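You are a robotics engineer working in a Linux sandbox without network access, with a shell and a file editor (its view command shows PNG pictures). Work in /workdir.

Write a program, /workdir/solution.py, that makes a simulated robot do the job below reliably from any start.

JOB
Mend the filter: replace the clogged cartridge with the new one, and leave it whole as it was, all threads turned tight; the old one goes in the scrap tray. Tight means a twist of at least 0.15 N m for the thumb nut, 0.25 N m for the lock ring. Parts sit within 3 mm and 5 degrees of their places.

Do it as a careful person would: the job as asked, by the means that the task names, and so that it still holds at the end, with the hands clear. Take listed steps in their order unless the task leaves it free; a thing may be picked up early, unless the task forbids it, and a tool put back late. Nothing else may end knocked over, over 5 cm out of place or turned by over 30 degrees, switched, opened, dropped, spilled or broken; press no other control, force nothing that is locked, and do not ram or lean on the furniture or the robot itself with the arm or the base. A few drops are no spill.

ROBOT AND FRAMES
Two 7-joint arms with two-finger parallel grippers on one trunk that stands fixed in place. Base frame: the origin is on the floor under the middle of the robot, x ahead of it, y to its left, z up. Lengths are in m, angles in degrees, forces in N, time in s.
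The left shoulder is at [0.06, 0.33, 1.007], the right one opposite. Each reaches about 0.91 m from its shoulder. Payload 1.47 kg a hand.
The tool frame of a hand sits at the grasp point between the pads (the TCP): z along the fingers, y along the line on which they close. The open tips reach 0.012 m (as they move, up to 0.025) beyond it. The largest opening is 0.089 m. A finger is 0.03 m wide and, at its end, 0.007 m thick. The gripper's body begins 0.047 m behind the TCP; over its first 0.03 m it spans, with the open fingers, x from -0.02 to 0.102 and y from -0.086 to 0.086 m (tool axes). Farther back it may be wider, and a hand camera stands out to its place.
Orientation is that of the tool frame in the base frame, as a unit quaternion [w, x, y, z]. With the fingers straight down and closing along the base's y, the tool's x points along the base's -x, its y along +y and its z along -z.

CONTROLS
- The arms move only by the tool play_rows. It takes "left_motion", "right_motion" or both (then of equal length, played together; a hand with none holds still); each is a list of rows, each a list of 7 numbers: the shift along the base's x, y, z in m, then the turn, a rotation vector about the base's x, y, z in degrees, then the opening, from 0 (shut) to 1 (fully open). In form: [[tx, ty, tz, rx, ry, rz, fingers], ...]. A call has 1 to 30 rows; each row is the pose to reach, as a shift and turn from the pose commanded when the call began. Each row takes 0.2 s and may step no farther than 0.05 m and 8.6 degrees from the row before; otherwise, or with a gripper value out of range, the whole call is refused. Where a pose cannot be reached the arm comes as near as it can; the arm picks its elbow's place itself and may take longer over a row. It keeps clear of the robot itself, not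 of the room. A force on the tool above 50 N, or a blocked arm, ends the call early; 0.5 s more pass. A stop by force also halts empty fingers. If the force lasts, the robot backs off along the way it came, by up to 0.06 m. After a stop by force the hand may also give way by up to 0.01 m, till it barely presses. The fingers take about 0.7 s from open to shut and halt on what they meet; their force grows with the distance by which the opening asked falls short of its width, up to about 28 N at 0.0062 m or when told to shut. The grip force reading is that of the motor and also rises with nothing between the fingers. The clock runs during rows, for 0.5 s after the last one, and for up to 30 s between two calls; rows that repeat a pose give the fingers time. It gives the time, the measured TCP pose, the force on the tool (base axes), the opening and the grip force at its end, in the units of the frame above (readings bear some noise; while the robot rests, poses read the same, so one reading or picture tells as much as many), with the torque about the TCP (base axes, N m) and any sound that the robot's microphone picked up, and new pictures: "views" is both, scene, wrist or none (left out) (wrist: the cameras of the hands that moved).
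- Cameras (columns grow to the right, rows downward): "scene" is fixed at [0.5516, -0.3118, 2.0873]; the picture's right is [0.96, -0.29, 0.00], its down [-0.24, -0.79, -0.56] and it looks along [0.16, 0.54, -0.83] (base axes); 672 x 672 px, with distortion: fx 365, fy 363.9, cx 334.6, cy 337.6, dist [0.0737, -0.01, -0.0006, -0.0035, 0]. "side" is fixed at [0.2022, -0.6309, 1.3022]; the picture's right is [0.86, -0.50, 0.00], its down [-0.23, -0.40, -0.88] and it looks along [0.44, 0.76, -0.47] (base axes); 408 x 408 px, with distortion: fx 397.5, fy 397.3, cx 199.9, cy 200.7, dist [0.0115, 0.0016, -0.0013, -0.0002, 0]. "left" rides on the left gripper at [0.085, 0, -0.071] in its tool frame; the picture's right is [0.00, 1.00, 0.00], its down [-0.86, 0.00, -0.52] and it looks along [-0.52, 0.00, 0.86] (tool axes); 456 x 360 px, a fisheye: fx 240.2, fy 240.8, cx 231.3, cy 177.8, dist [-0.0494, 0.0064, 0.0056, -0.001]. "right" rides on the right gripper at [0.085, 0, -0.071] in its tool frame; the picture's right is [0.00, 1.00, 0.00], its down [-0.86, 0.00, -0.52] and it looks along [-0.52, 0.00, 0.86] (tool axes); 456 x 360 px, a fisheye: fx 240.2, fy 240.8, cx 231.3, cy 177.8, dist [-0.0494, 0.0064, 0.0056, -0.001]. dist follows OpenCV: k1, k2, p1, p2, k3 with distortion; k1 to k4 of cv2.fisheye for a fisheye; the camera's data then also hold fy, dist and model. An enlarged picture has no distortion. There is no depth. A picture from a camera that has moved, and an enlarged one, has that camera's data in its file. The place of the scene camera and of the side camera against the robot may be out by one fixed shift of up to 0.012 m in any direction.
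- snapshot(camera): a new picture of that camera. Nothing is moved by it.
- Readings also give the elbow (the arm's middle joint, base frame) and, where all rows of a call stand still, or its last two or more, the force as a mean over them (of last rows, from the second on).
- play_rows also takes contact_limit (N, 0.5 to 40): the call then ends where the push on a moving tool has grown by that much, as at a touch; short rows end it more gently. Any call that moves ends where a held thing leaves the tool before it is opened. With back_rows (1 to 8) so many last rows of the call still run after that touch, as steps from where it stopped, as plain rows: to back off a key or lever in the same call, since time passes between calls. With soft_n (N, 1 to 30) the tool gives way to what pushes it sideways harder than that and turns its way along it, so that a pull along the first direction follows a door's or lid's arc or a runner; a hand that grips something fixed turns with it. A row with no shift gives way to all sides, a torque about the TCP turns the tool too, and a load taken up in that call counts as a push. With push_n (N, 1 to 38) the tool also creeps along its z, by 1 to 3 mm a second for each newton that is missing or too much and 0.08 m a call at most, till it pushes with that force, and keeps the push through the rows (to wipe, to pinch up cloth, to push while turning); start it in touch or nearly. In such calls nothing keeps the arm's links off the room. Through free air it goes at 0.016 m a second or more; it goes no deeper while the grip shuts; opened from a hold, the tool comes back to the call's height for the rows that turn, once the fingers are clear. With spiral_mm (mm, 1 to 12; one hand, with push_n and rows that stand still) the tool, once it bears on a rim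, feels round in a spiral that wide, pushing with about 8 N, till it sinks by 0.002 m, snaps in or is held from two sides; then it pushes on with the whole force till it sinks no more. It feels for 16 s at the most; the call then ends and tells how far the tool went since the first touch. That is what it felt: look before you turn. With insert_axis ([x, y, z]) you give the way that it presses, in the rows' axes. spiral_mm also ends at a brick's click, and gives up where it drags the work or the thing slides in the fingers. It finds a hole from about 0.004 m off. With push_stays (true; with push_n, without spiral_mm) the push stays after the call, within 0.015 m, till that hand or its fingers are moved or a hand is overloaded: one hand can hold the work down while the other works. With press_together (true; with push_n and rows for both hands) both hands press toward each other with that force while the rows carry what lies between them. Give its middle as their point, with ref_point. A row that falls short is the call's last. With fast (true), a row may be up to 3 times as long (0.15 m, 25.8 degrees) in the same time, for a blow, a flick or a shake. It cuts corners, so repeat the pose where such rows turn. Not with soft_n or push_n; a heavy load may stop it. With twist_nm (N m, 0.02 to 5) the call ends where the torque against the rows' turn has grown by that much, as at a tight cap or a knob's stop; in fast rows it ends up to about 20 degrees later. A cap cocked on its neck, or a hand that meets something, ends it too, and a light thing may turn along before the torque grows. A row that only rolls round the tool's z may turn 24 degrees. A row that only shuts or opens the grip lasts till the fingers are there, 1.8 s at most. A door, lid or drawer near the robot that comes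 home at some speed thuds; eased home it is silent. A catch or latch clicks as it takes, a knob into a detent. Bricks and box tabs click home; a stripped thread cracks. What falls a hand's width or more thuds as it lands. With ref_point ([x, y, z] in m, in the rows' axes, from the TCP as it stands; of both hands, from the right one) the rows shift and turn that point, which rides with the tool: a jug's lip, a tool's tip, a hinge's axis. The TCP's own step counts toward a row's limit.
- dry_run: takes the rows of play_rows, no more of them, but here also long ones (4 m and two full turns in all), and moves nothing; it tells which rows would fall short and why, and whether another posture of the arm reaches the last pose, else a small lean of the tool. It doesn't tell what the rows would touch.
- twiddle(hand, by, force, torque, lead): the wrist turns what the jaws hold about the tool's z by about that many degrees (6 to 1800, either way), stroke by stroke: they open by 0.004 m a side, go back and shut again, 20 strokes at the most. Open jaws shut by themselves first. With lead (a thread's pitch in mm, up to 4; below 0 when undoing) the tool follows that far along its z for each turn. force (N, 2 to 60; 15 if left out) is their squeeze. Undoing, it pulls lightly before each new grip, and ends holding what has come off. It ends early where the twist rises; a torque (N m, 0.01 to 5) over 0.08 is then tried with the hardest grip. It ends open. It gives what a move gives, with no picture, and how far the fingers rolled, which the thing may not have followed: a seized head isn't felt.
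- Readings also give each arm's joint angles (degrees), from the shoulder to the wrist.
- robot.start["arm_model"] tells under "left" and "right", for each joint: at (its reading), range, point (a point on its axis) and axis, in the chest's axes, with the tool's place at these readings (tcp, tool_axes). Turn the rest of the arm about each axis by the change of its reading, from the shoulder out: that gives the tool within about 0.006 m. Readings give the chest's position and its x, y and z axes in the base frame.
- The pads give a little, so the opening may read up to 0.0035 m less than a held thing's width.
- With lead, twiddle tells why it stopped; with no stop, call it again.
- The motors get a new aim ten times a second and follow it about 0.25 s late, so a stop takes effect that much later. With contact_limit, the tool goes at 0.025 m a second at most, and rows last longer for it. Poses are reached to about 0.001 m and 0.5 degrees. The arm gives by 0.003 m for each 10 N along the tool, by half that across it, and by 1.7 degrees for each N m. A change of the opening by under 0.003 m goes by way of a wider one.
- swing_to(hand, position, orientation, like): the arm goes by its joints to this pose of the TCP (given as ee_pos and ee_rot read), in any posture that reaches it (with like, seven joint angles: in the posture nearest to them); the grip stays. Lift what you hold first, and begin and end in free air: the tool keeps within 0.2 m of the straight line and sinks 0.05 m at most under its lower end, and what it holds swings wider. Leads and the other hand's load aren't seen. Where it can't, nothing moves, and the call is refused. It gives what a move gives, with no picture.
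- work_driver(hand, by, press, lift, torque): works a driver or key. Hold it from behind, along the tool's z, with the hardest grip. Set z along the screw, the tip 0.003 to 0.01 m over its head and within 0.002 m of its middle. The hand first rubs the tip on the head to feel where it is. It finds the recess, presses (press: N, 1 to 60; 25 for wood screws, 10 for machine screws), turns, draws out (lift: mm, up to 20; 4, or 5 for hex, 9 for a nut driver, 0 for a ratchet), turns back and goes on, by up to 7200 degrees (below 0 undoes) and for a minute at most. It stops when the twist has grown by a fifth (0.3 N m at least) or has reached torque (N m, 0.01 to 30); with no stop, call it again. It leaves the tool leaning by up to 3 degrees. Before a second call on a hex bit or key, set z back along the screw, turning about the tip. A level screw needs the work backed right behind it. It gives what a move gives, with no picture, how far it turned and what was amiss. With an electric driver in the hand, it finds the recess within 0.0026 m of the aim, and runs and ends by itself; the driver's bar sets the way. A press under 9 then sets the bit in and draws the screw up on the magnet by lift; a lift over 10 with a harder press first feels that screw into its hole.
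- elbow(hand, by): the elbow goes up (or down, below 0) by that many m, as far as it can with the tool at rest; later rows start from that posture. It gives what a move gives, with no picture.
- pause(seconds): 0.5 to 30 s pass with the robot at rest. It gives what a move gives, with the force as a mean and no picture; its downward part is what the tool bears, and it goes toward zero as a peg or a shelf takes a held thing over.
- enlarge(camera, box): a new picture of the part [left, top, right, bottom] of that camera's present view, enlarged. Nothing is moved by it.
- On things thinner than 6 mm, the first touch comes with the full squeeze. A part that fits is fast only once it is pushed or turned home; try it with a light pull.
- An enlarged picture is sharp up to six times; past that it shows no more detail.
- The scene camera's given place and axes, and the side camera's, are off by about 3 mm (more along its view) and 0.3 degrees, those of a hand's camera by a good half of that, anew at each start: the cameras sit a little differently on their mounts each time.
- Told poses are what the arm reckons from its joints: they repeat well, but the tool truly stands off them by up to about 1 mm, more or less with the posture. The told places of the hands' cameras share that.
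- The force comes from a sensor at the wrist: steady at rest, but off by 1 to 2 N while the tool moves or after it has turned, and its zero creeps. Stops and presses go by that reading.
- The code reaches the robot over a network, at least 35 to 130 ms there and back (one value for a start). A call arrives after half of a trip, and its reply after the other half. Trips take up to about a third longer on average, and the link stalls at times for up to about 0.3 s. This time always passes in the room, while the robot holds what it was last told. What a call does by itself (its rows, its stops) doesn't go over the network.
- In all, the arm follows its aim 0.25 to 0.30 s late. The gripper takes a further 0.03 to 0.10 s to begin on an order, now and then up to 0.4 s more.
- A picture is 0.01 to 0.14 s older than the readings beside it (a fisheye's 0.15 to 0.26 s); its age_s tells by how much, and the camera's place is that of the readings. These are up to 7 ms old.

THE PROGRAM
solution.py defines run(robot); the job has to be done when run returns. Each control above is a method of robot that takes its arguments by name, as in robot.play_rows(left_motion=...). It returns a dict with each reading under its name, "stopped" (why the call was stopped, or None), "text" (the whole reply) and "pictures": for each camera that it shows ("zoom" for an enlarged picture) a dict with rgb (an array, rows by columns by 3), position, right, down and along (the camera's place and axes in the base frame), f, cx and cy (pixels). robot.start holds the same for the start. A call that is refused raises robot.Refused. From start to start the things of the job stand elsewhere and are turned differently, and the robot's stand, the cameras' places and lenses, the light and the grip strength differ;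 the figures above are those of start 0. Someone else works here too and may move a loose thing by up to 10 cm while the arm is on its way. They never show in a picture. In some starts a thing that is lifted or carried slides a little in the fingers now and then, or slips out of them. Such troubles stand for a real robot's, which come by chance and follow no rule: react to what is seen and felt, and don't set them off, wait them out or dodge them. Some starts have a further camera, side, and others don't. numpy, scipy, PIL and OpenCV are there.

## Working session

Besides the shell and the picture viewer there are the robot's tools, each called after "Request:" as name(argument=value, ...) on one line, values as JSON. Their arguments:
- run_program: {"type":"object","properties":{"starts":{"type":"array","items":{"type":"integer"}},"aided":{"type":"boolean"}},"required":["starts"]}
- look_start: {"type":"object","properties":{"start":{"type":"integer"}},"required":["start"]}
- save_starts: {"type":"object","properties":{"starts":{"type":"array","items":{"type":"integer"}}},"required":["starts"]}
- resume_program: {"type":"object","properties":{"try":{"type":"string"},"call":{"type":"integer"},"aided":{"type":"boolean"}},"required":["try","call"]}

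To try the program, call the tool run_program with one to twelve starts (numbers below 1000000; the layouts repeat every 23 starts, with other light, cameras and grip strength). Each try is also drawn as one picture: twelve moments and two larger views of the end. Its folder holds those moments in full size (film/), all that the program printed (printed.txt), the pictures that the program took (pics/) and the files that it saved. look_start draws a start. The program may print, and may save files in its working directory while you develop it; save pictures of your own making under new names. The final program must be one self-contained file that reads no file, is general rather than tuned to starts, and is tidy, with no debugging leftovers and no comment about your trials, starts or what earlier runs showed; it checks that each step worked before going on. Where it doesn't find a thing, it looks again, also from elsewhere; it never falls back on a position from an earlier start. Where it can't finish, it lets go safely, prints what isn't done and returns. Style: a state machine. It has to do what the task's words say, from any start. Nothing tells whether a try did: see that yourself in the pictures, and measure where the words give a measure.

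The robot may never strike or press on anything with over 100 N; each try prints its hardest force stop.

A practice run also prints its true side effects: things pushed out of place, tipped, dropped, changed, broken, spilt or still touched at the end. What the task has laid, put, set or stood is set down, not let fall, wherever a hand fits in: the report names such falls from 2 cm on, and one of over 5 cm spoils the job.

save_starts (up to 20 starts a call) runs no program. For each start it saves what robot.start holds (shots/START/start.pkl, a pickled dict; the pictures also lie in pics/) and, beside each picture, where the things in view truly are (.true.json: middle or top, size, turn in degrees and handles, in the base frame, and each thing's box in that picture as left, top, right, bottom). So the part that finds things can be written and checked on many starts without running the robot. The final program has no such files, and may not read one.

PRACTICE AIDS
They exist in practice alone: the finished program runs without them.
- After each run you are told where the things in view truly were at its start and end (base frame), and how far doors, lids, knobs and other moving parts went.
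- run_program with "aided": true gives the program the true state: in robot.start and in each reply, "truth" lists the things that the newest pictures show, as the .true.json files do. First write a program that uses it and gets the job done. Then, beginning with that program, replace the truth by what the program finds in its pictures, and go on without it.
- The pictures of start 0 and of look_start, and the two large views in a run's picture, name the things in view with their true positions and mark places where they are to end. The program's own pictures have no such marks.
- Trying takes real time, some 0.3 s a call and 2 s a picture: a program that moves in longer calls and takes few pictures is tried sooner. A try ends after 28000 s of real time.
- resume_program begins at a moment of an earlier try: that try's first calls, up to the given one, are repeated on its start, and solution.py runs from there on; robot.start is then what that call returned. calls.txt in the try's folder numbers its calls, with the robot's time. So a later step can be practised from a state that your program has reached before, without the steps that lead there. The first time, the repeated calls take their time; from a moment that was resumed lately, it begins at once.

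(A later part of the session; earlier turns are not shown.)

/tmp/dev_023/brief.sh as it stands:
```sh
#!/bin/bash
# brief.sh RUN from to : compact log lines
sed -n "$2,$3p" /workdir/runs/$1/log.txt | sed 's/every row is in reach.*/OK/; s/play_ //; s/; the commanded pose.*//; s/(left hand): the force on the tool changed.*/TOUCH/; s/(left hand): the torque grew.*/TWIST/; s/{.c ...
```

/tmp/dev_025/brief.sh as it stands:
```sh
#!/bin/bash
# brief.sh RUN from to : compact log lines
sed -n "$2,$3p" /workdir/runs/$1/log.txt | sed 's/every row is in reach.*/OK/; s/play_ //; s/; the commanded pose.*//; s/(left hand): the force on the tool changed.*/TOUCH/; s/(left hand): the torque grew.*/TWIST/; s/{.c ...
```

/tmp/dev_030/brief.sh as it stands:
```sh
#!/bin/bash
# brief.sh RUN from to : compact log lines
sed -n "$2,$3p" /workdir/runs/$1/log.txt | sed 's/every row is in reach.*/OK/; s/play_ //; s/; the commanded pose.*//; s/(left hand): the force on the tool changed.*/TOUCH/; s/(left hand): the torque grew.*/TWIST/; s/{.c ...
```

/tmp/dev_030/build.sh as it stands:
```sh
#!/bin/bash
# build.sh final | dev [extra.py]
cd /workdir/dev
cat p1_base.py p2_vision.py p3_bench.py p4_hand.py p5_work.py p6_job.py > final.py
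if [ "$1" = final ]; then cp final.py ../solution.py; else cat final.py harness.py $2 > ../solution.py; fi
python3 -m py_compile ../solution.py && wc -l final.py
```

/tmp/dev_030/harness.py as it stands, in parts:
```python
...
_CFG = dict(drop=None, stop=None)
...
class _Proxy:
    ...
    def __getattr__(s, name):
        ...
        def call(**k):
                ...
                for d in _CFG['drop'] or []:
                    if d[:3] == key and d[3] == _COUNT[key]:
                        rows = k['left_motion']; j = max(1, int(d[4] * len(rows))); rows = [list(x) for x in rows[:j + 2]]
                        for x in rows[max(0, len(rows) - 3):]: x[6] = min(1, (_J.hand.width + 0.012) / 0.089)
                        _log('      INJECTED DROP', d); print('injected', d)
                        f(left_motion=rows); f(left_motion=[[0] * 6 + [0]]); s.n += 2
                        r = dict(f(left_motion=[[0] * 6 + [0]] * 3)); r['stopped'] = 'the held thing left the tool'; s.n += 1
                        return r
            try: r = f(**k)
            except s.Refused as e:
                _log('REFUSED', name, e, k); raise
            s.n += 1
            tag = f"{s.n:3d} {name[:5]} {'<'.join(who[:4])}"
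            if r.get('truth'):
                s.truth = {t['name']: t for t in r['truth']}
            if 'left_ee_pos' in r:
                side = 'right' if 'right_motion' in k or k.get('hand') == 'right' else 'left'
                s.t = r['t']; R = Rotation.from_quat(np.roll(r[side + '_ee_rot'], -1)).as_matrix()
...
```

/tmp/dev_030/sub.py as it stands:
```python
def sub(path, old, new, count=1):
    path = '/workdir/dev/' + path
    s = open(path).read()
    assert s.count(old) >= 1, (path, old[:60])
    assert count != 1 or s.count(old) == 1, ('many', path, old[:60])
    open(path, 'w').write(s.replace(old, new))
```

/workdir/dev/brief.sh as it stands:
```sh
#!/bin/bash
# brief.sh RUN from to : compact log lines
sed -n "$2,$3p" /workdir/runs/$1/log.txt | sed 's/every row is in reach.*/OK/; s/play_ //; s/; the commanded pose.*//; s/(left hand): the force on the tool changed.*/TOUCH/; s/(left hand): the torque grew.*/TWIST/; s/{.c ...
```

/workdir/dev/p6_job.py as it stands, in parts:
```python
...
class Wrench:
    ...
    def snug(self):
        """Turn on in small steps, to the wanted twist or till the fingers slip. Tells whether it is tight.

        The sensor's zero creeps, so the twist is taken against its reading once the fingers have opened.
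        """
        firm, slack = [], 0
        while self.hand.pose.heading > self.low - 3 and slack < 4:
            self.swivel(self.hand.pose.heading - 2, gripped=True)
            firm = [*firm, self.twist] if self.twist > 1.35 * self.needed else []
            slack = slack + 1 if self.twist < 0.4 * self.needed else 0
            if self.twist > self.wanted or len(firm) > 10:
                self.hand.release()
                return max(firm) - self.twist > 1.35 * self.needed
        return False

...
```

Request:
run_program(starts=[104,105,106,107,108,109,110,111,112,113,114,116])

```text
start 104: the program ran to its end; ended at 731 s after 369 calls; force stops 0; side effects: none; picture: runs/030_start104/film.png
truly, at the start (base frame, m): filter head middle [0.65, 0.168, 0.829], turned -126.0 degrees; new cartridge middle [0.716, 0.502, 0.785], turned -134.0 degrees; end disc middle [0.65, 0.168, 0.893], turned -126.0 degrees; filter dome middle [0.65, 0.168, 0.866], turned -126.0 degrees; thumb nut middle [0.65, 0.168, 0.904], turned -126.0 degrees; lock ring middle [0.65, 0.168, 0.81], turned -126.0 degrees; clogged cartridge middle [0.65, 0.168, 0.852], turned -126.0 degrees; filter scrap top [0.666, -0.04, 0.753], turned -92.0 degrees; filter board middle [0.676, 0.199, 0.744], turned -92.0 degrees
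truly, at the end (base frame, m): filter head middle [0.65, 0.167, 0.829], turned -126.0 degrees; new cartridge middle [0.65, 0.166, 0.852], turned -165.0 degrees; end disc middle [0.65, 0.167, 0.893], turned -127.0 degrees; filter dome middle [0.65, 0.167, 0.866], turned -127.0 degrees; thumb nut middle [0.65, 0.167, 0.904], turned -11.0 degrees; lock ring middle [0.65, 0.167, 0.81], turned -71.0 degrees; clogged cartridge middle [0.667, -0.042, 0.789], turned -126.0 degrees; filter scrap top [0.666, -0.041, 0.753], turned -92.0 degrees; filter board middle [0.676, 0.199, 0.744], turned -92.0 degrees; scrap tray middle [0.666, -0.041, 0.764], turned -92.0 degrees
The filter is mended.

start 105: the program ran to its end; ended at 820 s after 399 calls; force stops 0; side effects: none; picture: runs/030_start105/film.png
truly, at the start (base frame, m): filter head middle [0.674, 0.117, 0.829], turned -75.0 degrees; new cartridge middle [0.804, 0.17, 0.785], turned 9.0 degrees; end disc middle [0.674, 0.117, 0.893], turned -75.0 degrees; filter dome middle [0.674, 0.117, 0.866], turned -75.0 degrees; thumb nut middle [0.674, 0.117, 0.904], turned -75.0 degrees; lock ring middle [0.674, 0.117, 0.81], turned -75.0 degrees; clogged cartridge middle [0.674, 0.117, 0.852], turned -75.0 degrees; filter scrap top [0.666, -0.2, 0.753], turned -94.0 degrees
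truly, at the end (base frame, m): filter head middle [0.675, 0.118, 0.829], turned -75.0 degrees; new cartridge middle [0.676, 0.118, 0.852], turned 28.0 degrees; end disc middle [0.675, 0.118, 0.893], turned -89.0 degrees; filter dome middle [0.675, 0.118, 0.866], turned -74.0 degrees; thumb nut middle [0.675, 0.118, 0.904], turned 107.0 degrees; lock ring middle [0.675, 0.118, 0.81], turned -11.0 degrees; clogged cartridge middle [0.668, -0.2, 0.789], turned -67.0 degrees; filter scrap top [0.666, -0.2, 0.753], turned -94.0 degrees; filter board middle [0.685, 0.04, 0.744], turned -94.0 degrees
The filter is mended.

start 106: the program ran to its end; ended at 708 s after 369 calls; force stops 0; side effects: none; picture: runs/030_start106/film.png
truly, at the start (base frame, m): filter head middle [0.667, 0.203, 0.829], turned -82.0 degrees; new cartridge middle [0.704, 0.448, 0.785], turned 42.0 degrees; end disc middle [0.667, 0.203, 0.893], turned -82.0 degrees; filter dome middle [0.667, 0.203, 0.866], turned -82.0 degrees; thumb nut middle [0.667, 0.203, 0.904], turned -82.0 degrees; lock ring middle [0.667, 0.203, 0.81], turned -82.0 degrees; clogged cartridge middle [0.667, 0.203, 0.852], turned -82.0 degrees; filter scrap top [0.647, -0.108, 0.753], turned -93.0 degrees
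truly, at the end (base frame, m): filter head middle [0.67, 0.204, 0.829], turned -82.0 degrees; new cartridge middle [0.671, 0.204, 0.852], turned 63.0 degrees; end disc middle [0.67, 0.204, 0.893], turned -84.0 degrees; filter dome middle [0.671, 0.203, 0.866], turned -83.0 degrees; thumb nut middle [0.67, 0.204, 0.904], turned 38.0 degrees; lock ring middle [0.67, 0.204, 0.81], turned -24.0 degrees; clogged cartridge middle [0.651, -0.109, 0.789], turned -77.0 degrees; filter scrap top [0.648, -0.108, 0.753], turned -93.0 degrees; filter board middle [0.661, 0.132, 0.744], turned -93.0 degrees
The filter is mended.

start 107: the program ran to its end; ended at 840 s after 411 calls; force stops 0; side effects: none; picture: runs/030_start107/film.png
truly, at the start (base frame, m): filter head middle [0.713, 0.19, 0.829], turned -99.0 degrees; new cartridge middle [0.693, 0.346, 0.785], turned 20.0 degrees; end disc middle [0.713, 0.19, 0.893], turned -99.0 degrees; filter dome middle [0.713, 0.19, 0.866], turned -99.0 degrees; thumb nut middle [0.713, 0.19, 0.904], turned -99.0 degrees; lock ring middle [0.713, 0.19, 0.81], turned -99.0 degrees; clogged cartridge middle [0.713, 0.19, 0.852], turned -99.0 degrees; filter scrap top [0.769, -0.046, 0.753], turned -89.0 degrees
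truly, at the end (base frame, m): filter head middle [0.714, 0.187, 0.829], turned -99.0 degrees; new cartridge middle [0.714, 0.187, 0.852], turned 6.0 degrees; end disc middle [0.713, 0.187, 0.893], turned -85.0 degrees; filter dome middle [0.714, 0.187, 0.866], turned -99.0 degrees; thumb nut middle [0.714, 0.187, 0.904], turned -34.0 degrees; lock ring middle [0.714, 0.187, 0.81], turned -38.0 degrees; clogged cartridge middle [0.768, -0.049, 0.789], turned -114.0 degrees; filter scrap top [0.769, -0.047, 0.753], turned -89.0 degrees; filter board middle [0.767, 0.193, 0.744], turned -89.0 degrees
The filter is mended.

start 108: the program ran to its end; ended at 752 s after 367 calls; force stops 0; side effects: none; picture: runs/030_start108/film.png
truly, at the start (base frame, m): filter head middle [0.645, 0.366, 0.829], turned -65.0 degrees; new cartridge middle [0.746, 0.223, 0.785], turned 6.0 degrees; end disc middle [0.645, 0.366, 0.893], turned -65.0 degrees; filter dome middle [0.645, 0.366, 0.866], turned -65.0 degrees; thumb nut middle [0.645, 0.366, 0.904], turned -65.0 degrees; lock ring middle [0.645, 0.366, 0.81], turned -65.0 degrees; clogged cartridge middle [0.645, 0.366, 0.852], turned -65.0 degrees; filter scrap top [0.681, 0.004, 0.753], turned -89.0 degrees; scrap tray middle [0.681, 0.004, 0.764], turned -89.0 degrees
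truly, at the end (base frame, m): filter head middle [0.648, 0.369, 0.829], turned -66.0 degrees; new cartridge middle [0.649, 0.369, 0.852], turned 67.0 degrees; end disc middle [0.648, 0.369, 0.893], turned -109.0 degrees; filter dome middle [0.648, 0.37, 0.866], turned -64.0 degrees; thumb nut middle [0.648, 0.369, 0.904], turned 54.0 degrees; lock ring middle [0.648, 0.369, 0.81], turned -70.0 degrees; clogged cartridge middle [0.684, 0.005, 0.789], turned -97.0 degrees; filter scrap top [0.681, 0.005, 0.753], turned -89.0 degrees; filter board middle [0.676, 0.245, 0.744], turned -89.0 degrees; scrap tray middle [0.681, 0.005, 0.764], turned -89.0 degrees
The filter is mended.

start 109: the program ran to its end; ended at 763 s after 373 calls; force stops 0; side effects: none; picture: runs/030_start109/film.png
truly, at the start (base frame, m): filter head middle [0.68, 0.162, 0.829], turned -54.0 degrees; new cartridge middle [0.772, 0.351, 0.785], turned 3.0 degrees; end disc middle [0.68, 0.162, 0.893], turned -54.0 degrees; filter dome middle [0.68, 0.162, 0.866], turned -54.0 degrees; thumb nut middle [0.68, 0.162, 0.904], turned -54.0 degrees; lock ring middle [0.68, 0.162, 0.81], turned -54.0 degrees; clogged cartridge middle [0.68, 0.162, 0.852], turned -54.0 degrees; filter scrap top [0.681, -0.116, 0.753], turned -92.0 degrees
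truly, at the end (base frame, m): filter head middle [0.679, 0.163, 0.829], turned -54.0 degrees; new cartridge middle [0.679, 0.163, 0.852], turned 16.0 degrees; end disc middle [0.678, 0.163, 0.893], turned -51.0 degrees; filter dome middle [0.679, 0.164, 0.866], turned -54.0 degrees; thumb nut middle [0.679, 0.163, 0.904], turned 71.0 degrees; lock ring middle [0.679, 0.163, 0.81], turned 87.0 degrees; clogged cartridge middle [0.682, -0.115, 0.789], turned -44.0 degrees; filter scrap top [0.681, -0.116, 0.753], turned -92.0 degrees; filter board middle [0.69, 0.124, 0.744], turned -92.0 degrees
The filter is mended.

start 110: the program ran to its end; ended at 729 s after 384 calls; force stops 0; side effects: none; picture: runs/030_start110/film.png
truly, at the start (base frame, m): filter head middle [0.704, 0.107, 0.829], turned -112.0 degrees; new cartridge middle [0.821, 0.248, 0.785], turned -165.0 degrees; end disc middle [0.704, 0.107, 0.893], turned -112.0 degrees; filter dome middle [0.704, 0.107, 0.866], turned -112.0 degrees; thumb nut middle [0.704, 0.107, 0.904], turned -112.0 degrees; lock ring middle [0.704, 0.107, 0.81], turned -112.0 degrees; clogged cartridge middle [0.704, 0.107, 0.852], turned -112.0 degrees; filter scrap top [0.644, -0.2, 0.753], turned -98.0 degrees
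truly, at the end (base frame, m): filter head middle [0.705, 0.108, 0.829], turned -112.0 degrees; new cartridge middle [0.706, 0.108, 0.852], turned -179.0 degrees; end disc middle [0.706, 0.108, 0.893], turned -161.0 degrees; filter dome middle [0.705, 0.108, 0.866], turned -112.0 degrees; thumb nut middle [0.705, 0.108, 0.904], turned -15.0 degrees; lock ring middle [0.705, 0.108, 0.81], turned -52.0 degrees; clogged cartridge middle [0.646, -0.201, 0.789], turned -105.0 degrees; filter scrap top [0.645, -0.2, 0.753], turned -98.0 degrees; filter board middle [0.68, 0.037, 0.744], turned -98.0 degrees
FIT_DISC: the fingers missed the end disc
The filter is mended.

start 111: the program ran to its end; ended at 738 s after 369 calls; force stops 0; side effects: none; picture: runs/030_start111/film.png
truly, at the start (base frame, m): filter head middle [0.62, 0.157, 0.829], turned -104.0 degrees; new cartridge middle [0.747, 0.458, 0.785], turned -51.0 degrees; end disc middle [0.62, 0.157, 0.893], turned -104.0 degrees; filter dome middle [0.62, 0.157, 0.866], turned -104.0 degrees; thumb nut middle [0.62, 0.157, 0.904], turned -104.0 degrees; lock ring middle [0.62, 0.157, 0.81], turned -104.0 degrees; clogged cartridge middle [0.62, 0.157, 0.852], turned -104.0 degrees; filter scrap top [0.677, -0.075, 0.753], turned -87.0 degrees
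truly, at the end (base frame, m): filter head middle [0.621, 0.155, 0.829], turned -104.0 degrees; new cartridge middle [0.622, 0.155, 0.852], turned -79.0 degrees; end disc middle [0.621, 0.156, 0.893], turned -118.0 degrees; filter dome middle [0.621, 0.155, 0.866], turned -104.0 degrees; thumb nut middle [0.621, 0.155, 0.904], turned 14.0 degrees; lock ring middle [0.621, 0.155, 0.81], turned -40.0 degrees; clogged cartridge middle [0.679, -0.077, 0.789], turned -90.0 degrees; filter scrap top [0.677, -0.075, 0.753], turned -87.0 degrees; filter board middle [0.666, 0.164, 0.744], turned -87.0 degrees
The filter is mended.

start 112: the program ran to its end; ended at 750 s after 369 calls; force stops 0; side effects: none; picture: runs/030_start112/film.png
truly, at the start (base frame, m): filter head middle [0.701, 0.183, 0.829], turned -109.0 degrees; new cartridge middle [0.775, 0.369, 0.785], turned -8.0 degrees; end disc middle [0.701, 0.183, 0.893], turned -109.0 degrees; filter dome middle [0.701, 0.183, 0.866], turned -109.0 degrees; thumb nut middle [0.701, 0.183, 0.904], turned -109.0 degrees; lock ring middle [0.701, 0.183, 0.81], turned -109.0 degrees; clogged cartridge middle [0.701, 0.183, 0.852], turned -109.0 degrees; filter scrap top [0.715, -0.17, 0.753], turned -91.0 degrees
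truly, at the end (base frame, m): filter head middle [0.702, 0.183, 0.829], turned -109.0 degrees; new cartridge middle [0.703, 0.183, 0.852], turned -25.0 degrees; end disc middle [0.703, 0.183, 0.893], turned 130.0 degrees; filter dome middle [0.703, 0.183, 0.866], turned -109.0 degrees; thumb nut middle [0.702, 0.183, 0.904], turned -10.0 degrees; lock ring middle [0.702, 0.183, 0.81], turned -44.0 degrees; clogged cartridge middle [0.718, -0.167, 0.789], turned -118.0 degrees; filter scrap top [0.715, -0.17, 0.753], turned -91.0 degrees; filter board middle [0.721, 0.07, 0.744], turned -91.0 degrees
The filter is mended.

start 113: the program ran to its end; ended at 767 s after 383 calls; force stops 0; side effects: none; picture: runs/030_start113/film.png
truly, at the start (base frame, m): filter head middle [0.719, 0.28, 0.829], turned -130.0 degrees; new cartridge middle [0.824, 0.408, 0.785], turned -100.0 degrees; end disc middle [0.719, 0.28, 0.893], turned -130.0 degrees; filter dome middle [0.719, 0.28, 0.866], turned -130.0 degrees; thumb nut middle [0.719, 0.28, 0.904], turned -130.0 degrees; lock ring middle [0.719, 0.28, 0.81], turned -130.0 degrees; clogged cartridge middle [0.719, 0.28, 0.852], turned -130.0 degrees; filter scrap top [0.671, 0.095, 0.753], turned 70.0 degrees; scrap tray middle [0.671, 0.095, 0.764], turned 70.0 degrees
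truly, at the end (base frame, m): filter head middle [0.721, 0.282, 0.829], turned -129.0 degrees; new cartridge middle [0.722, 0.281, 0.852], turned -110.0 degrees; end disc middle [0.721, 0.281, 0.893], turned -131.0 degrees; filter dome middle [0.722, 0.281, 0.866], turned -129.0 degrees; thumb nut middle [0.721, 0.282, 0.904], turned 91.0 degrees; lock ring middle [0.721, 0.282, 0.81], turned -88.0 degrees; clogged cartridge middle [0.672, 0.097, 0.789], turned -146.0 degrees; filter scrap top [0.672, 0.094, 0.753], turned 70.0 degrees; scrap tray middle [0.672, 0.094, 0.764], turned 70.0 degrees; filter board middle [0.715, 0.167, 0.744], turned -94.0 degrees
The filter is mended.

start 114: the program ran to its end; ended at 749 s after 366 calls; force stops 0; side effects: none; picture: runs/030_start114/film.png
truly, at the start (base frame, m): filter head middle [0.629, 0.237, 0.829], turned -68.0 degrees; new cartridge middle [0.666, 0.435, 0.785], turned -76.0 degrees; end disc middle [0.629, 0.237, 0.893], turned -68.0 degrees; filter dome middle [0.629, 0.237, 0.866], turned -68.0 degrees; thumb nut middle [0.629, 0.237, 0.904], turned -68.0 degrees; lock ring middle [0.629, 0.237, 0.81], turned -68.0 degrees; clogged cartridge middle [0.629, 0.237, 0.852], turned -68.0 degrees; filter scrap top [0.644, -0.106, 0.753], turned -90.0 degrees; scrap tray middle [0.644, -0.106, 0.764], turned -90.0 degrees
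truly, at the end (base frame, m): filter head middle [0.631, 0.236, 0.829], turned -69.0 degrees; new cartridge middle [0.632, 0.236, 0.852], turned -97.0 degrees; end disc middle [0.631, 0.237, 0.893], turned -72.0 degrees; filter dome middle [0.632, 0.236, 0.866], turned -68.0 degrees; thumb nut middle [0.631, 0.236, 0.904], turned 39.0 degrees; lock ring middle [0.631, 0.236, 0.81], turned -5.0 degrees; clogged cartridge middle [0.644, -0.108, 0.789], turned -72.0 degrees; filter scrap top [0.644, -0.106, 0.753], turned -91.0 degrees; filter board middle [0.646, 0.134, 0.744], turned -91.0 degrees
The filter is mended.

start 116: the program ran to its end; ended at 896 s after 423 calls; force stops 0; side effects: none; picture: runs/030_start116/film.png
truly, at the start (base frame, m): filter head middle [0.651, 0.323, 0.829], turned -87.0 degrees; new cartridge middle [0.655, 0.164, 0.785], turned -111.0 degrees; end disc middle [0.651, 0.323, 0.893], turned -87.0 degrees; filter dome middle [0.651, 0.323, 0.866], turned -87.0 degrees; thumb nut middle [0.651, 0.323, 0.904], turned -87.0 degrees; lock ring middle [0.651, 0.323, 0.81], turned -87.0 degrees; clogged cartridge middle [0.651, 0.323, 0.852], turned -87.0 degrees; filter scrap top [0.647, -0.049, 0.753], turned -93.0 degrees; scrap tray middle [0.647, -0.049, 0.764], turned -93.0 degrees; filter board middle [0.66, 0.191, 0.744], turned -93.0 degrees
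truly, at the end (base frame, m): filter head middle [0.653, 0.323, 0.829], turned -88.0 degrees; new cartridge middle [0.654, 0.323, 0.852], turned -98.0 degrees; end disc middle [0.653, 0.322, 0.893], turned -88.0 degrees; filter dome middle [0.654, 0.323, 0.866], turned -73.0 degrees; thumb nut middle [0.653, 0.323, 0.904], turned 37.0 degrees; lock ring middle [0.653, 0.323, 0.81], turned -9.0 degrees; clogged cartridge middle [0.649, -0.049, 0.789], turned -89.0 degrees; filter scrap top [0.648, -0.049, 0.753], turned -93.0 degrees; filter board middle [0.66, 0.191, 0.744], turned -93.0 degrees; scrap tray middle [0.648, -0.049, 0.764], turned -93.0 degrees
FIT_DOME: the dome slipped out
The filter is mended.
```

```bash
cd /workdir
cp solution.py dev/good_030.py; PYTHONPATH=dev python3 - <<'EOF'
from sub import sub
sub('p6_job.py', '''                return max(firm) - self.twist > 1.35 * self.needed
''', '''                reached = max(firm) - self.twist
                print(f"The {self.kind.name} was turned with {reached:.2f} N m.")
                return reached > 1.35 * self.needed
''')
sub('harness.py', '''            try: r = f(**k)
''', '''            if s.n > _CFG.get('calls', 1100): print('CALL LIMIT'); raise KeyboardInterrupt
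            try: r = f(**k)
''')
EOF
dev/build.sh dev x4.py
```

```text
1806 final.py
```

Request:
run_program(starts=[84,85,86,87,88,89,90,91], aided=true)

```text
start 84: the program ran to its end; ended at 998 s after 457 calls; force stops 0; side effects: none; picture: runs/031_start84/film.png
truly, at the start (base frame, m): filter head middle [0.713, 0.19, 0.829], turned -99.0 degrees; new cartridge middle [0.693, 0.346, 0.785], turned 20.0 degrees; end disc middle [0.713, 0.19, 0.893], turned -99.0 degrees; filter dome middle [0.713, 0.19, 0.866], turned -99.0 degrees; thumb nut middle [0.713, 0.19, 0.904], turned -99.0 degrees; lock ring middle [0.713, 0.19, 0.81], turned -99.0 degrees; clogged cartridge middle [0.713, 0.19, 0.852], turned -99.0 degrees; filter scrap top [0.769, -0.046, 0.753], turned -89.0 degrees
truly, at the end (base frame, m): filter head middle [0.714, 0.189, 0.829], turned -99.0 degrees; new cartridge middle [0.715, 0.189, 0.852], turned 6.0 degrees; end disc middle [0.715, 0.189, 0.893], turned 127.0 degrees; filter dome middle [0.741, 0.439, 0.804], turned -77.0 degrees; thumb nut middle [0.714, 0.189, 0.904], turned 6.0 degrees; lock ring middle [0.741, 0.44, 0.758], turned -3.0 degrees; clogged cartridge middle [0.773, -0.047, 0.789], turned -99.0 degrees; filter scrap top [0.769, -0.046, 0.753], turned -89.0 degrees; filter board middle [0.767, 0.194, 0.744], turned -89.0 degrees; scrap tray middle [0.769, -0.046, 0.764], turned -89.0 degrees; filter leaflet middle [1.042, 0.233, 0.873], turned -87.0 degrees
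injected park_nut
PARK_NUT: the thumb nut slipped out
injected park_disc
PARK_DISC: the end disc slipped out
injected fit_disc
FIT_DISC: the end disc slipped out
injected fit_nut
FIT_NUT: the thumb nut slipped out
The thumb nut was turned with 0.36 N m.
visits {'PARK_NUT': 2, 'PARK_DISC': 2, 'FIT_DISC': 3, 'FIT_NUT': 5} real 2165

start 85: the program ran to its end; ended at 965 s after 494 calls; force stops 0; side effects: none; picture: runs/031_start85/film.png
truly, at the start (base frame, m): filter head middle [0.645, 0.366, 0.829], turned -65.0 degrees; new cartridge middle [0.746, 0.223, 0.785], turned 6.0 degrees; end disc middle [0.645, 0.366, 0.893], turned -65.0 degrees; filter dome middle [0.645, 0.366, 0.866], turned -65.0 degrees; thumb nut middle [0.645, 0.366, 0.904], turned -65.0 degrees; lock ring middle [0.645, 0.366, 0.81], turned -65.0 degrees; clogged cartridge middle [0.645, 0.366, 0.852], turned -65.0 degrees; filter scrap top [0.681, 0.004, 0.753], turned -89.0 degrees; scrap tray middle [0.681, 0.004, 0.764], turned -89.0 degrees
truly, at the end (base frame, m): filter head middle [0.647, 0.365, 0.829], turned -66.0 degrees; new cartridge middle [0.647, 0.366, 0.852], turned 75.0 degrees; end disc middle [0.647, 0.366, 0.893], turned -48.0 degrees; filter dome middle [0.62, 0.2, 0.804], turned -82.0 degrees; thumb nut middle [0.647, 0.365, 0.904], turned 140.0 degrees; lock ring middle [0.62, 0.201, 0.758], turned -5.0 degrees; clogged cartridge middle [0.684, 0.002, 0.789], turned -83.0 degrees; filter scrap top [0.681, 0.004, 0.753], turned -89.0 degrees; filter board middle [0.676, 0.243, 0.744], turned -89.0 degrees; filter leaflet middle [0.968, 0.18, 0.873], turned -96.0 degrees; scrap tray middle [0.681, 0.004, 0.764], turned -89.0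 degrees
injected park_nut
PARK_NUT: the thumb nut slipped out
injected park_disc
PARK_DISC: the end disc slipped out
PARK_DISC: the end disc slipped out
injected fit_disc
FIT_DISC: the end disc slipped out
injected fit_nut
FIT_NUT: the thumb nut slipped out
FIT_NUT: the thumb nut slipped out
The thumb nut was turned with 0.35 N m.
visits {'PARK_NUT': 2, 'PARK_DISC': 3, 'FIT_DISC': 3, 'FIT_NUT': 3} real 2010

start 86: the program ran to its end; ended at 1755 s after 1101 calls; force stops 0; side effects: none; picture: runs/031_start86/film.png
truly, at the start (base frame, m): filter head middle [0.68, 0.162, 0.829], turned -54.0 degrees; new cartridge middle [0.772, 0.351, 0.785], turned 3.0 degrees; end disc middle [0.68, 0.162, 0.893], turned -54.0 degrees; filter dome middle [0.68, 0.162, 0.866], turned -54.0 degrees; thumb nut middle [0.68, 0.162, 0.904], turned -54.0 degrees; lock ring middle [0.68, 0.162, 0.81], turned -54.0 degrees; clogged cartridge middle [0.68, 0.162, 0.852], turned -54.0 degrees; filter scrap top [0.681, -0.116, 0.753], turned -92.0 degrees
truly, at the end (base frame, m): filter head middle [0.681, 0.162, 0.829], turned -54.0 degrees; new cartridge middle [0.773, 0.351, 0.785], turned 3.0 degrees; end disc middle [0.682, 0.211, 0.766], turned -142.0 degrees; filter dome middle [0.657, 0.321, 0.804], turned -34.0 degrees; thumb nut middle [0.618, 0.021, 0.755], turned 84.0 degrees; lock ring middle [0.657, 0.321, 0.758], turned 45.0 degrees; clogged cartridge middle [0.681, 0.162, 0.852], turned -54.0 degrees; filter scrap top [0.682, -0.116, 0.753], turned -92.0 degrees; filter board middle [0.691, 0.124, 0.744], turned -92.0 degrees
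injected park_nut
PARK_NUT: the thumb nut slipped out
PARK_NUT: the left arm did not get there
PARK_NUT: the fingers missed the thumb nut
PARK_NUT: the fingers missed the thumb nut
PARK_NUT: the fingers missed the thumb nut
PARK_NUT: the fingers missed the thumb nut
PARK_NUT: the fingers missed the thumb nut
PARK_NUT: the fingers missed the thumb nut
PARK_NUT: the thumb nut slipped out
injected park_disc
PARK_DISC: the end disc slipped out
PARK_DISC: the end disc cannot be reached
PARK_DISC: the end disc cannot be reached
PARK_DISC: the end disc cannot be reached
PARK_DISC: the end disc cannot be reached
PARK_DISC: the end disc keeps eluding the hand
PARK_DISC: the end disc keeps eluding the hand
PARK_DISC: the end disc cannot be reached
PARK_DISC: the end disc keeps eluding the hand
PARK_DISC: the end disc cannot be reached
PARK_DISC: the end disc cannot be reached
PARK_DISC: the end disc cannot be reached
CALL LIMIT
visits {'PARK_NUT': 11, 'PARK_DISC': 13} real 4018

start 87: the program ran to its end; ended at 1063 s after 569 calls; force stops 0; side effects: none; picture: runs/031_start87/film.png
truly, at the start (base frame, m): filter head middle [0.704, 0.107, 0.829], turned -112.0 degrees; new cartridge middle [0.821, 0.248, 0.785], turned -165.0 degrees; end disc middle [0.704, 0.107, 0.893], turned -112.0 degrees; filter dome middle [0.704, 0.107, 0.866], turned -112.0 degrees; thumb nut middle [0.704, 0.107, 0.904], turned -112.0 degrees; lock ring middle [0.704, 0.107, 0.81], turned -112.0 degrees; clogged cartridge middle [0.704, 0.107, 0.852], turned -112.0 degrees; filter scrap top [0.644, -0.2, 0.753], turned -98.0 degrees; scrap tray middle [0.644, -0.2, 0.764], turned -98.0 degrees
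truly, at the end (base frame, m): filter head middle [0.706, 0.107, 0.829], turned -112.0 degrees; new cartridge middle [0.707, 0.108, 0.852], turned -179.0 degrees; end disc middle [0.707, 0.107, 0.893], turned 143.0 degrees; filter dome middle [0.681, 0.261, 0.804], turned -99.0 degrees; thumb nut middle [0.723, 0.168, 0.773], turned -174.0 degrees; lock ring middle [0.68, 0.261, 0.758], turned -25.0 degrees; clogged cartridge middle [0.646, -0.201, 0.789], turned -105.0 degrees; filter scrap top [0.645, -0.2, 0.753], turned -98.0 degrees; filter board middle [0.68, 0.037, 0.744], turned -98.0 degrees
injected park_nut
PARK_NUT: the thumb nut slipped out
PARK_NUT: the thumb nut does not come free
UNDO_NUT: the thumb nut does not turn
injected park_disc
PARK_DISC: the end disc slipped out
injected fit_disc
FIT_DISC: the end disc slipped out
injected fit_nut
FIT_NUT: the thumb nut slipped out
FIT_NUT: the thumb nut cannot be reached
FIT_NUT: the thumb nut cannot be reached
FIT_NUT: the thumb nut cannot be reached
FIT_NUT: the thumb nut cannot be reached
FIT_NUT: the thumb nut cannot be reached
FIT_NUT: the thumb nut cannot be reached
FIT_NUT: the thumb nut cannot be reached
FIT_NUT: the thumb nut cannot be reached
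FIT_NUT: the thumb nut cannot be reached
FIT_NUT: the thumb nut cannot be reached
FIT_NUT: the thumb nut cannot be reached
FIT_NUT: the thumb nut cannot be reached
FIT_NUT: the thumb nut cannot be reached
FIT_NUT: the thumb nut cannot be reached
FIT_NUT: the thumb nut cannot be reached
Gave up at FIT_NUT. Not done: tightening the thumb nut; putting the dome back; tightening the lock ring
visits {'UNDO_NUT': 3, 'PARK_NUT': 3, 'PARK_DISC': 2, 'FIT_DISC': 3, 'FIT_NUT': 16} real 2155

start 88: the program ran to its end; ended at 1826 s after 1101 calls; force stops 0; side effects: filter disc on the floor; picture: runs/031_start88/film.png
truly, at the start (base frame, m): filter head middle [0.62, 0.157, 0.829], turned -104.0 degrees; new cartridge middle [0.747, 0.458, 0.785], turned -51.0 degrees; end disc middle [0.62, 0.157, 0.893], turned -104.0 degrees; filter dome middle [0.62, 0.157, 0.866], turned -104.0 degrees; thumb nut middle [0.62, 0.157, 0.904], turned -104.0 degrees; lock ring middle [0.62, 0.157, 0.81], turned -104.0 degrees; clogged cartridge middle [0.62, 0.157, 0.852], turned -104.0 degrees; filter scrap top [0.677, -0.075, 0.753], turned -87.0 degrees
truly, at the end (base frame, m): filter head middle [0.622, 0.157, 0.829], turned -104.0 degrees; new cartridge middle [0.747, 0.458, 0.785], turned -51.0 degrees; end disc middle [0.303, 0.24, 0.005], turned -66.0 degrees; filter dome middle [0.64, 0.32, 0.804], turned -88.0 degrees; thumb nut middle [0.641, 0.44, 0.755], turned -11.0 degrees; lock ring middle [0.639, 0.32, 0.758], turned -10.0 degrees; clogged cartridge middle [0.623, 0.157, 0.852], turned -104.0 degrees; filter scrap top [0.677, -0.075, 0.753], turned -87.0 degrees
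injected park_nut
PARK_NUT: the thumb nut slipped out
PARK_NUT: the thumb nut slipped out
PARK_NUT: the thumb nut keeps eluding the hand
PARK_NUT: the thumb nut keeps eluding the hand
PARK_DISC: the fingers missed the end disc
PARK_DISC: the end disc keeps eluding the hand
PARK_DISC: the fingers missed the end disc
PARK_DISC: the end disc cannot be reached
PARK_DISC: the end disc keeps eluding the hand
PARK_DISC: the fingers missed the end disc
PARK_DISC: the end disc keeps eluding the hand
PARK_DISC: the fingers missed the end disc
PARK_DISC: the end disc keeps eluding the hand
CALL LIMIT
visits {'PARK_NUT': 8, 'PARK_DISC': 10} real 4007

start 89: the program ran to its end; ended at 969 s after 509 calls; force stops 0; side effects: none; picture: runs/031_start89/film.png
truly, at the start (base frame, m): filter head middle [0.701, 0.183, 0.829], turned -109.0 degrees; new cartridge middle [0.775, 0.369, 0.785], turned -8.0 degrees; end disc middle [0.701, 0.183, 0.893], turned -109.0 degrees; filter dome middle [0.701, 0.183, 0.866], turned -109.0 degrees; thumb nut middle [0.701, 0.183, 0.904], turned -109.0 degrees; lock ring middle [0.701, 0.183, 0.81], turned -109.0 degrees; clogged cartridge middle [0.701, 0.183, 0.852], turned -109.0 degrees; filter scrap top [0.715, -0.17, 0.753], turned -91.0 degrees
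truly, at the end (base frame, m): filter head middle [0.702, 0.183, 0.829], turned -109.0 degrees; new cartridge middle [0.703, 0.183, 0.852], turned -19.0 degrees; end disc middle [0.702, 0.183, 0.893], turned 122.0 degrees; filter dome middle [0.681, 0.021, 0.804], turned -122.0 degrees; thumb nut middle [0.702, 0.183, 0.904], turned -98.0 degrees; lock ring middle [0.681, 0.021, 0.758], turned -44.0 degrees; clogged cartridge middle [0.715, -0.169, 0.789], turned -118.0 degrees; filter scrap top [0.715, -0.17, 0.753], turned -91.0 degrees; filter board middle [0.721, 0.07, 0.744], turned -91.0 degrees; filter leaflet middle [1.033, 0.084, 0.873], turned -106.0 degrees; scrap tray middle [0.715, -0.17, 0.764], turned -91.0 degrees
injected park_nut
PARK_NUT: the thumb nut slipped out
injected park_disc
PARK_DISC: the end disc slipped out
injected fit_disc
FIT_DISC: the end disc slipped out
FIT_DISC: the end disc keeps eluding the hand
FIT_DISC: the end disc slipped out
injected fit_nut
FIT_NUT: the thumb nut slipped out
The thumb nut was turned with 0.33 N m.
visits {'PARK_NUT': 2, 'PARK_DISC': 2, 'FIT_DISC': 5, 'FIT_NUT': 5} real 2015

start 90: the program ran to its end; ended at 1483 s after 951 calls; force stops 0; side effects: none; picture: runs/031_start90/film.png
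truly, at the start (base frame, m): filter head middle [0.719, 0.28, 0.829], turned -130.0 degrees; new cartridge middle [0.824, 0.408, 0.785], turned -100.0 degrees; end disc middle [0.719, 0.28, 0.893], turned -130.0 degrees; filter dome middle [0.719, 0.28, 0.866], turned -130.0 degrees; thumb nut middle [0.719, 0.28, 0.904], turned -130.0 degrees; lock ring middle [0.719, 0.28, 0.81], turned -130.0 degrees; clogged cartridge middle [0.719, 0.28, 0.852], turned -130.0 degrees; filter scrap top [0.671, 0.095, 0.753], turned 70.0 degrees; scrap tray middle [0.671, 0.095, 0.764], turned 70.0 degrees
truly, at the end (base frame, m): filter head middle [0.723, 0.284, 0.829], turned -130.0 degrees; new cartridge middle [0.825, 0.408, 0.785], turned -100.0 degrees; end disc middle [0.673, 0.33, 0.76], turned 167.0 degrees; filter dome middle [0.68, 0.42, 0.804], turned -118.0 degrees; thumb nut middle [0.6, -0.039, 0.755], turned -11.0 degrees; lock ring middle [0.681, 0.42, 0.758], turned -61.0 degrees; clogged cartridge middle [0.723, 0.284, 0.852], turned -130.0 degrees; filter scrap top [0.671, 0.095, 0.753], turned 70.0 degrees; scrap tray middle [0.671, 0.095, 0.764], turned 70.0 degrees; filter board middle [0.714, 0.168, 0.744], turned -94.0 degrees
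injected park_nut
PARK_NUT: the thumb nut slipped out
PARK_NUT: the thumb nut does not come free
UNDO_NUT: the thumb nut does not turn
injected park_disc
PARK_DISC: the end disc slipped out
PARK_DISC: the end disc keeps eluding the hand
PARK_DISC: the end disc keeps eluding the hand
PARK_DISC: the end disc keeps eluding the hand
PARK_DISC: the end disc keeps eluding the hand
PARK_DISC: the end disc keeps eluding the hand
PARK_DISC: the end disc keeps eluding the hand
PARK_DISC: the end disc keeps eluding the hand
PARK_DISC: the end disc keeps eluding the hand
PARK_DISC: the end disc keeps eluding the hand
PARK_DISC: the end disc keeps eluding the hand
PARK_DISC: the end disc keeps eluding the hand
PARK_DISC: the end disc keeps eluding the hand
PARK_DISC: the end disc keeps eluding the hand
PARK_DISC: the end disc keeps eluding the hand
PARK_DISC: the end disc keeps eluding the hand
Gave up at PARK_DISC. Not done: putting the clogged cartridge in the scrap tray; fitting the new cartridge; putting the end disc back; tightening the thumb nut; putting the dome back; tightening the lock ring
visits {'UNDO_NUT': 3, 'PARK_NUT': 3, 'PARK_DISC': 16} real 2590

start 91: the program ran to its end; ended at 2062 s after 1024 calls; force stops 0; side effects: none; picture: runs/031_start91/film.png
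truly, at the start (base frame, m): filter head middle [0.629, 0.237, 0.829], turned -68.0 degrees; new cartridge middle [0.666, 0.435, 0.785], turned -76.0 degrees; end disc middle [0.629, 0.237, 0.893], turned -68.0 degrees; filter dome middle [0.629, 0.237, 0.866], turned -68.0 degrees; thumb nut middle [0.629, 0.237, 0.904], turned -68.0 degrees; lock ring middle [0.629, 0.237, 0.81], turned -68.0 degrees; clogged cartridge middle [0.629, 0.237, 0.852], turned -68.0 degrees; filter scrap top [0.644, -0.106, 0.753], turned -90.0 degrees; scrap tray middle [0.644, -0.106, 0.764], turned -90.0 degrees
truly, at the end (base frame, m): filter head middle [0.629, 0.237, 0.829], turned -68.0 degrees; new cartridge middle [0.629, 0.237, 0.852], turned -95.0 degrees; end disc middle [0.56, 0.16, 0.754], turned 100.0 degrees; filter dome middle [0.62, 0.08, 0.804], turned -83.0 degrees; thumb nut middle [0.561, 0.38, 0.755], turned 45.0 degrees; lock ring middle [0.621, 0.08, 0.758], turned -12.0 degrees; clogged cartridge middle [0.634, -0.1, 0.789], turned -98.0 degrees; filter scrap top [0.643, -0.106, 0.753], turned -90.0 degrees; filter board middle [0.645, 0.134, 0.744], turned -90.0 degrees
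injected park_nut
PARK_NUT: the thumb nut slipped out
injected park_disc
PARK_DISC: the end disc slipped out
FIT_NEW: the left arm did not get there
While clearing the hand: it found no way there; nothing moved
FIT_NEW: the fingers missed the new cartridge
FIT_NEW: the new cartridge keeps eluding the hand
FIT_NEW: the new cartridge keeps eluding the hand
FIT_NEW: the new cartridge keeps eluding the hand
FIT_NEW: the new cartridge keeps eluding the hand
FIT_NEW: the new cartridge keeps eluding the hand
FIT_NEW: the new cartridge keeps eluding the hand
FIT_NEW: the new cartridge keeps eluding the hand
FIT_NEW: the new cartridge keeps eluding the hand
FIT_NEW: the new cartridge keeps eluding the hand
FIT_NEW: the new cartridge keeps eluding the hand
FIT_NEW: the new cartridge keeps eluding the hand
FIT_NEW: the new cartridge keeps eluding the hand
FIT_NEW: the new cartridge keeps eluding the hand
FIT_NEW: the new cartridge keeps eluding the hand
Gave up at FIT_NEW. Not done: fitting the new cartridge; putting the end disc back; tightening the thumb nut; putting the dome back; tightening the lock ring
visits {'PARK_NUT': 2, 'PARK_DISC': 2, 'FIT_NEW': 16} real 4371
```

```bash
cd /workdir; n=$(grep -n "===== fit_new" runs/031_start91/log.txt | head -1 | cut -d: -f1); W=260 dev/brief.sh 031_start91 $n $((n+62)) q
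```

```text
===== fit_new t 477.2 call 240
241 dry_r reaches<choose<take_from_bench<pick OK
242 set_opening<take_from_bench<pick<thread_on t=478.8 p=[0.6255,-0.0923,0.865] h=-36.7 a=50.1 F=[0.0,0.1,-0.2] Tz=0.0 w=0.0536 q=[64,64,-65,71,-94,-47,132]
243 move<take_from_bench<pick<thread_on t=484.4 p=[0.6593,0.4321,0.8637] h=9.7 a=70.4 F=[0.2,0.1,0.0] Tz=0.01 w=0.0536 q=[21,65,-73,71,-107,-68,142]
244 enlar look<sight<take_from_bench<pick 
      FIT#33 new cartridge c=[0.6647 0.4343 0.7851] tilt=0 hd=0 score=0.70 moved=1.0 true=[0.666,0.435,0.785] tilt 0 err=[-1.3 -0.7  0.1] 0.1s
245 move<take_from_bench<pick<thread_on t=485.6 p=[0.6589,0.4336,0.8639] h=9.7 a=70.4 F=[0.2,-0.3,-0.5] Tz=0.02 w=0.0536 q=[21,65,-73,71,-107,-68,142]
246 feel<take<take_from_bench<pick t=488.8 p=[0.659,0.4336,0.8088] h=9.7 a=69.9 F=[-0.2,0.3,0.5] Tz=-0.02 w=0.0536 q=[21,67,-69,76,-104,-62,137]
247 set_opening<shut_on<take<take_from_bench t=490.0 p=[0.659,0.4338,0.8088] h=9.8 a=69.9 F=[-0.3,0.4,0.5] Tz=-0.02 w=0.034 q=[21,67,-69,76,-104,-62,137]
248 enlar look<thread_on<put_on<fit 
      FIT#34 new cartridge c=[0.6664 0.4352 0.7849] tilt=0 hd=-1 score=0.46 moved=1.7 true=[0.666,0.435,0.785] tilt 0 err=[ 0.4  0.2 -0.1] 0.1s
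249 feel<lift<dropping<thread_on t=491.7 p=[0.6587,0.4338,0.8239] h=9.7 a=69.9 F=[-0.1,-0.2,-0.2] Tz=0.01 w=0.034 q=[21,66,-70,76,-105,-63,138]
250 move<lift<dropping<thread_on t=494.7 p=[0.6585,0.4338,0.9989] h=9.7 a=69.9 F=[0.4,-0.6,-0.2] Tz=0.04 w=0.034 q=[9,61,-77,43,-111,-85,157]
251 move<thread_on<put_on<fit t=498.9 p=[0.5914,0.2419,0.9988] h=-9.4 a=69.9 F=[0.3,0.3,-0.3] Tz=-0.02 w=0.034 q=[52,50,-84,82,-118,-75,141]
252 enlar look<thread_on<put_on<fit 
      FIT#35 rod's tip c=[0.628  0.2363 0.9101] tilt=0 hd=0 score=0.88 moved=0.3 true=[0.629,0.237,0.829] tilt 0 err=[-1.  -0.7 81.1] 0.1s
      FIT#36 rod's tip c=[0.628  0.2363 0.9101] tilt=0 hd=0 score=0.88 moved=0.0 true=[0.629,0.237,0.829] tilt 0 err=[-1.  -0.7 81.1] 0.0s
      FIT#37 new cartridge c=[0.5972 0.2405 0.9749] tilt=0 hd=-13 score=0.47 moved=1.7 true=[0.598,0.241,0.975] tilt 0 err=[-0.8 -0.5 -0.1] 0.0s
253 move<lower_on<thread_on<put_on t=500.3 p=[0.6221,0.2374,0.999] h=-9.5 a=69.8 F=[0.2,-0.3,-0.8] Tz=0.02 w=0.034 q=[43,54,-81,69,-116,-79,146]
254 feel<lower_on<thread_on<put_on t=505.7 p=[0.6226,0.2379,0.8878] h=-9.4 a=69.9 F=[0.1,-0.1,0.4] Tz=-0.01 w=0.034 q=[48,57,-75,86,-111,-65,136]
255 feel<lower_on<thread_on<put_on t=508.1 p=[0.6222,0.2379,0.8758] h=-9.4 a=69.9 F=[0.2,0.1,0.1] Tz=0.0 w=0.034 q=[48,57,-74,87,-110,-63,135] stopped in row 9 TOUCH
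256 set_opening<release<is_seated<confirm t=509.1 p=[0.6222,0.2379,0.8758] h=-9.4 a=69.9 F=[-0.1,0.2,-0.3] Tz=0.0 w=0.052 q=[48,58,-74,87,-110,-63,135]
257 move<is_seated<confirm<fit t=510.7 p=[0.6219,0.2377,0.9627] h=-9.4 a=70.3 F=[0.0,0.2,0.2] Tz=-0.01 w=0.052 q=[45,55,-79,75,-115,-74,143]
258 move<misfit<_mis<is_seated t=512.3 p=[0.6257,0.2373,0.96] h=-9.3 a=82.6 F=[0.0,0.6,0.0] Tz=-0.01 w=0.052 q=[20,67,-71,27,-116,-95,165] left hand out of reach,approached as far as the arm can: row 5 (row 5: joint 6 at its end (1 is at the shoulder); short b
!!!!! fit_new Setback the left arm did not get there
259 dry_r reaches<withdraw<go_aloft<clear_hand OK
260 move<withdraw<go_aloft<clear_hand t=514.6 p=[0.5533,0.2493,1.0298] h=-9.3 a=82.5 F=[-0.1,0.1,0.0] Tz=-0.01 w=0.052 q=[41,43,-66,66,-138,-86,154]
REFUSED swing_to it found no way there; nothing moved {'hand': 'left','position': [0.53,0.18,1.12],'orientation': [0.0,0.9659258262890682,0.0,0.2588190451025208],'like': [15,-20,0,100,0,50,15]}
===== fit_new t 514.6 call 260
261 swing swing<go_aloft<overview<candidates t=518.7 p=[0.5298,0.18,1.1194] h=0.0 a=60.2 F=[-0.4,0.4,-0.5] Tz=-0.03 w=0.052 q=[30,-18,-8,121,-18,50,31]
262 set_opening<overview<candidates<search t=519.9 p=[0.5299,0.18,1.1199] h=0.0 a=60.1 F=[-0.1,0.3,0.0] Tz=-0.02 w=0.0888 q=[30,-18,-8,121,-18,50,31]
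263 snaps snapshot<overview<candidates<search 
264 enlar look<candidates<search<whereabouts 
      FIT#38 new cartridge c=[ 0.6335 -0.099   0.7891] tilt=0 hd=0 score=0.67 moved=3.3 true=[0.629,0.237,0.852] tilt 0 err=[   4.5 -336.   -62.9] 0.3s
      FIT#39 new cartridge c=[ 0.6229 -0.1352  0.7695] tilt=90 hd=177 score=0.40 moved=24.3 true=[0.629,0.237,0.852] tilt 0 err=[  -6.1 -372.2  -82.5] 3.0s
265 enlar look<candidates<search<whereabouts 
      FIT#40 new cartridge c=[0.619  0.0826 0.7851] tilt=0 hd=0 score=0.40 moved=7.4 true=[0.629,0.237,0.852] tilt 0 err=[ -10.  -154.4  -66.9] 0.4s
      FIT#41 new cartridge c=[0.6216 0.0748 0.7662] tilt=90 hd=123 score=0.31 moved=11.3 true=[0.629,0.237,0.852] tilt 0 err=[  -7.4 -162.2  -85.8] 2.6s
266 enlar look<candidates<search<whereabouts 
      FIT#42 new cartridge c=[0.5597 0.3462 0.7851] tilt=0 hd=0 score=0.18 moved=21.1 true=[0.629,0.237,0.852] tilt 0 err=[-69.3 109.2 -66.9] 0.3s
      FIT#43 new cartridge c=[0.568  0.3369 0.7664] tilt=89 hd=111 score=0.26 moved=38.6 true=[0.629,0.237,0.852] tilt 0 err=[-61.   99.9 -85.6] 2.0s
267 enlar look<candidates<search<whereabouts 
      FIT#44 new cartridge c=[0.5592 0.157  0.7851] tilt=0 hd=0 score=0.44 moved=2.3 true=[0.629,0.237,0.852] tilt 0 err=[-69.8 -80.  -66.9] 0.2s
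      FIT#45 new cartridge c=[0.5735 0.1721 0.766 ] tilt=91 hd=45 score=0.27 moved=20.8 true=[0.629,0.237,0.852] tilt 0 err=[-55.5 -64.9 -86. ] 1.9s
268 enlar look<candidates<search<whereabouts 
      FIT#46 new cartridge c=[0.6166 0.0811 0.7851] tilt=0 hd=0 score=0.40 moved=38.0 true=[0.629,0.237,0.852] tilt 0 err=[ -12.4 -155.9  -66.9] 0.3s
      FIT#47 new cartridge c=[0.625  0.0771 0.766 ] tilt=88 hd=133 score=0.33 moved=39.3 true=[0.629,0.237,0.852] tilt 0 err=[  -4.  -159.9  -86. ] 2.8s
269 enlar look<candidates<search<whereabouts 
      FIT#48 new cartridge c=[0.5848 0.2397 0.7971] tilt=0 hd=0 score=0.24 moved=44.0 true=[0.629,0.237,0.852] tilt 0 err=[-44.2   2.7 -54.9] 0.2s
      FIT#49 new cartridge c=[0.5895 0.2826 0.778 ] tilt=88 hd=22 score=0.47 moved=29.1 true=[0.629,0.237,0.852] tilt 0 err=[-39.5  45.6 -74. ] 1.9s
270 swing swing<go_aloft<overview<candidates t=538.2 p=[0.5806,0.4207,1.1196] h=-0.2 a=60.1 F=[0.1,0.5,-0.4] Tz=-0.04 w=0.0888 q=[11,-13,-21,116,1,47,-11]
271 snaps snapshot<overview<candidates<search 
272 enlar look<candidates<search<whereabouts 
      FIT#50 new cartridge c=[0.6201 0.1236 0.7851] tilt=0 hd=0 score=0.31 moved=22.6 true=[0.629,0.237,0.852] tilt 0 err=[  -8.9 -113.4  -66.9] 0.2s
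      FIT#51 new cartridge c=[0.6181 0.0545 0.7666] tilt=91 hd=78 score=0.32 moved=33.0 true=[0.629,0.237,0.852] tilt 0 err=[ -10.9 -182.5  -85.4] 2.2s
273 enlar look<candidates<search<whereabouts 
      FIT#52 new cartridge c=[0.5657 0.3837 0.7851] tilt=0 hd=0 score=0.31 moved=1.9 true=[0.629,0.237,0.852] tilt 0 err=[-63.3 146.7 -66.9] 0.2s
      FIT#53 new cartridge c=[0.5341 0.4157 0.7665] tilt=87 hd=89 score=0.48 moved=44.1 true=[0.629,0.237,0.852] tilt 0 err=[-94.9 178.7 -85.5] 1.3s
274 enlar look<candidates<search<whereabouts 
      FIT#54 new cartridge c=[0.5713 0.1964 0.7851] tilt=0 hd=0 score=0.23 moved=19.2 true=[0.629,0.237,0.852] tilt 0 err=[-57.7 -40.6 -66.9] 0.2s
      FIT#55 new cartridge c=[0.5795 0.1858 0.7659] tilt=90 hd=35 score=0.32 moved=25.7 true=[0.629,0.237,0.852] tilt 0 err=[-49.5 -51.2 -86.1] 2.2s
275 enlar look<candidates<search<whereabouts 
      FIT#56 new cartridge c=[0.6867 0.2853 0.7851] tilt=0 hd=0 score=0.31 moved=11.2 true=[0.629,0.237,0.852] tilt 0 err=[ 57.7  48.3 -66.9] 0.2s
```

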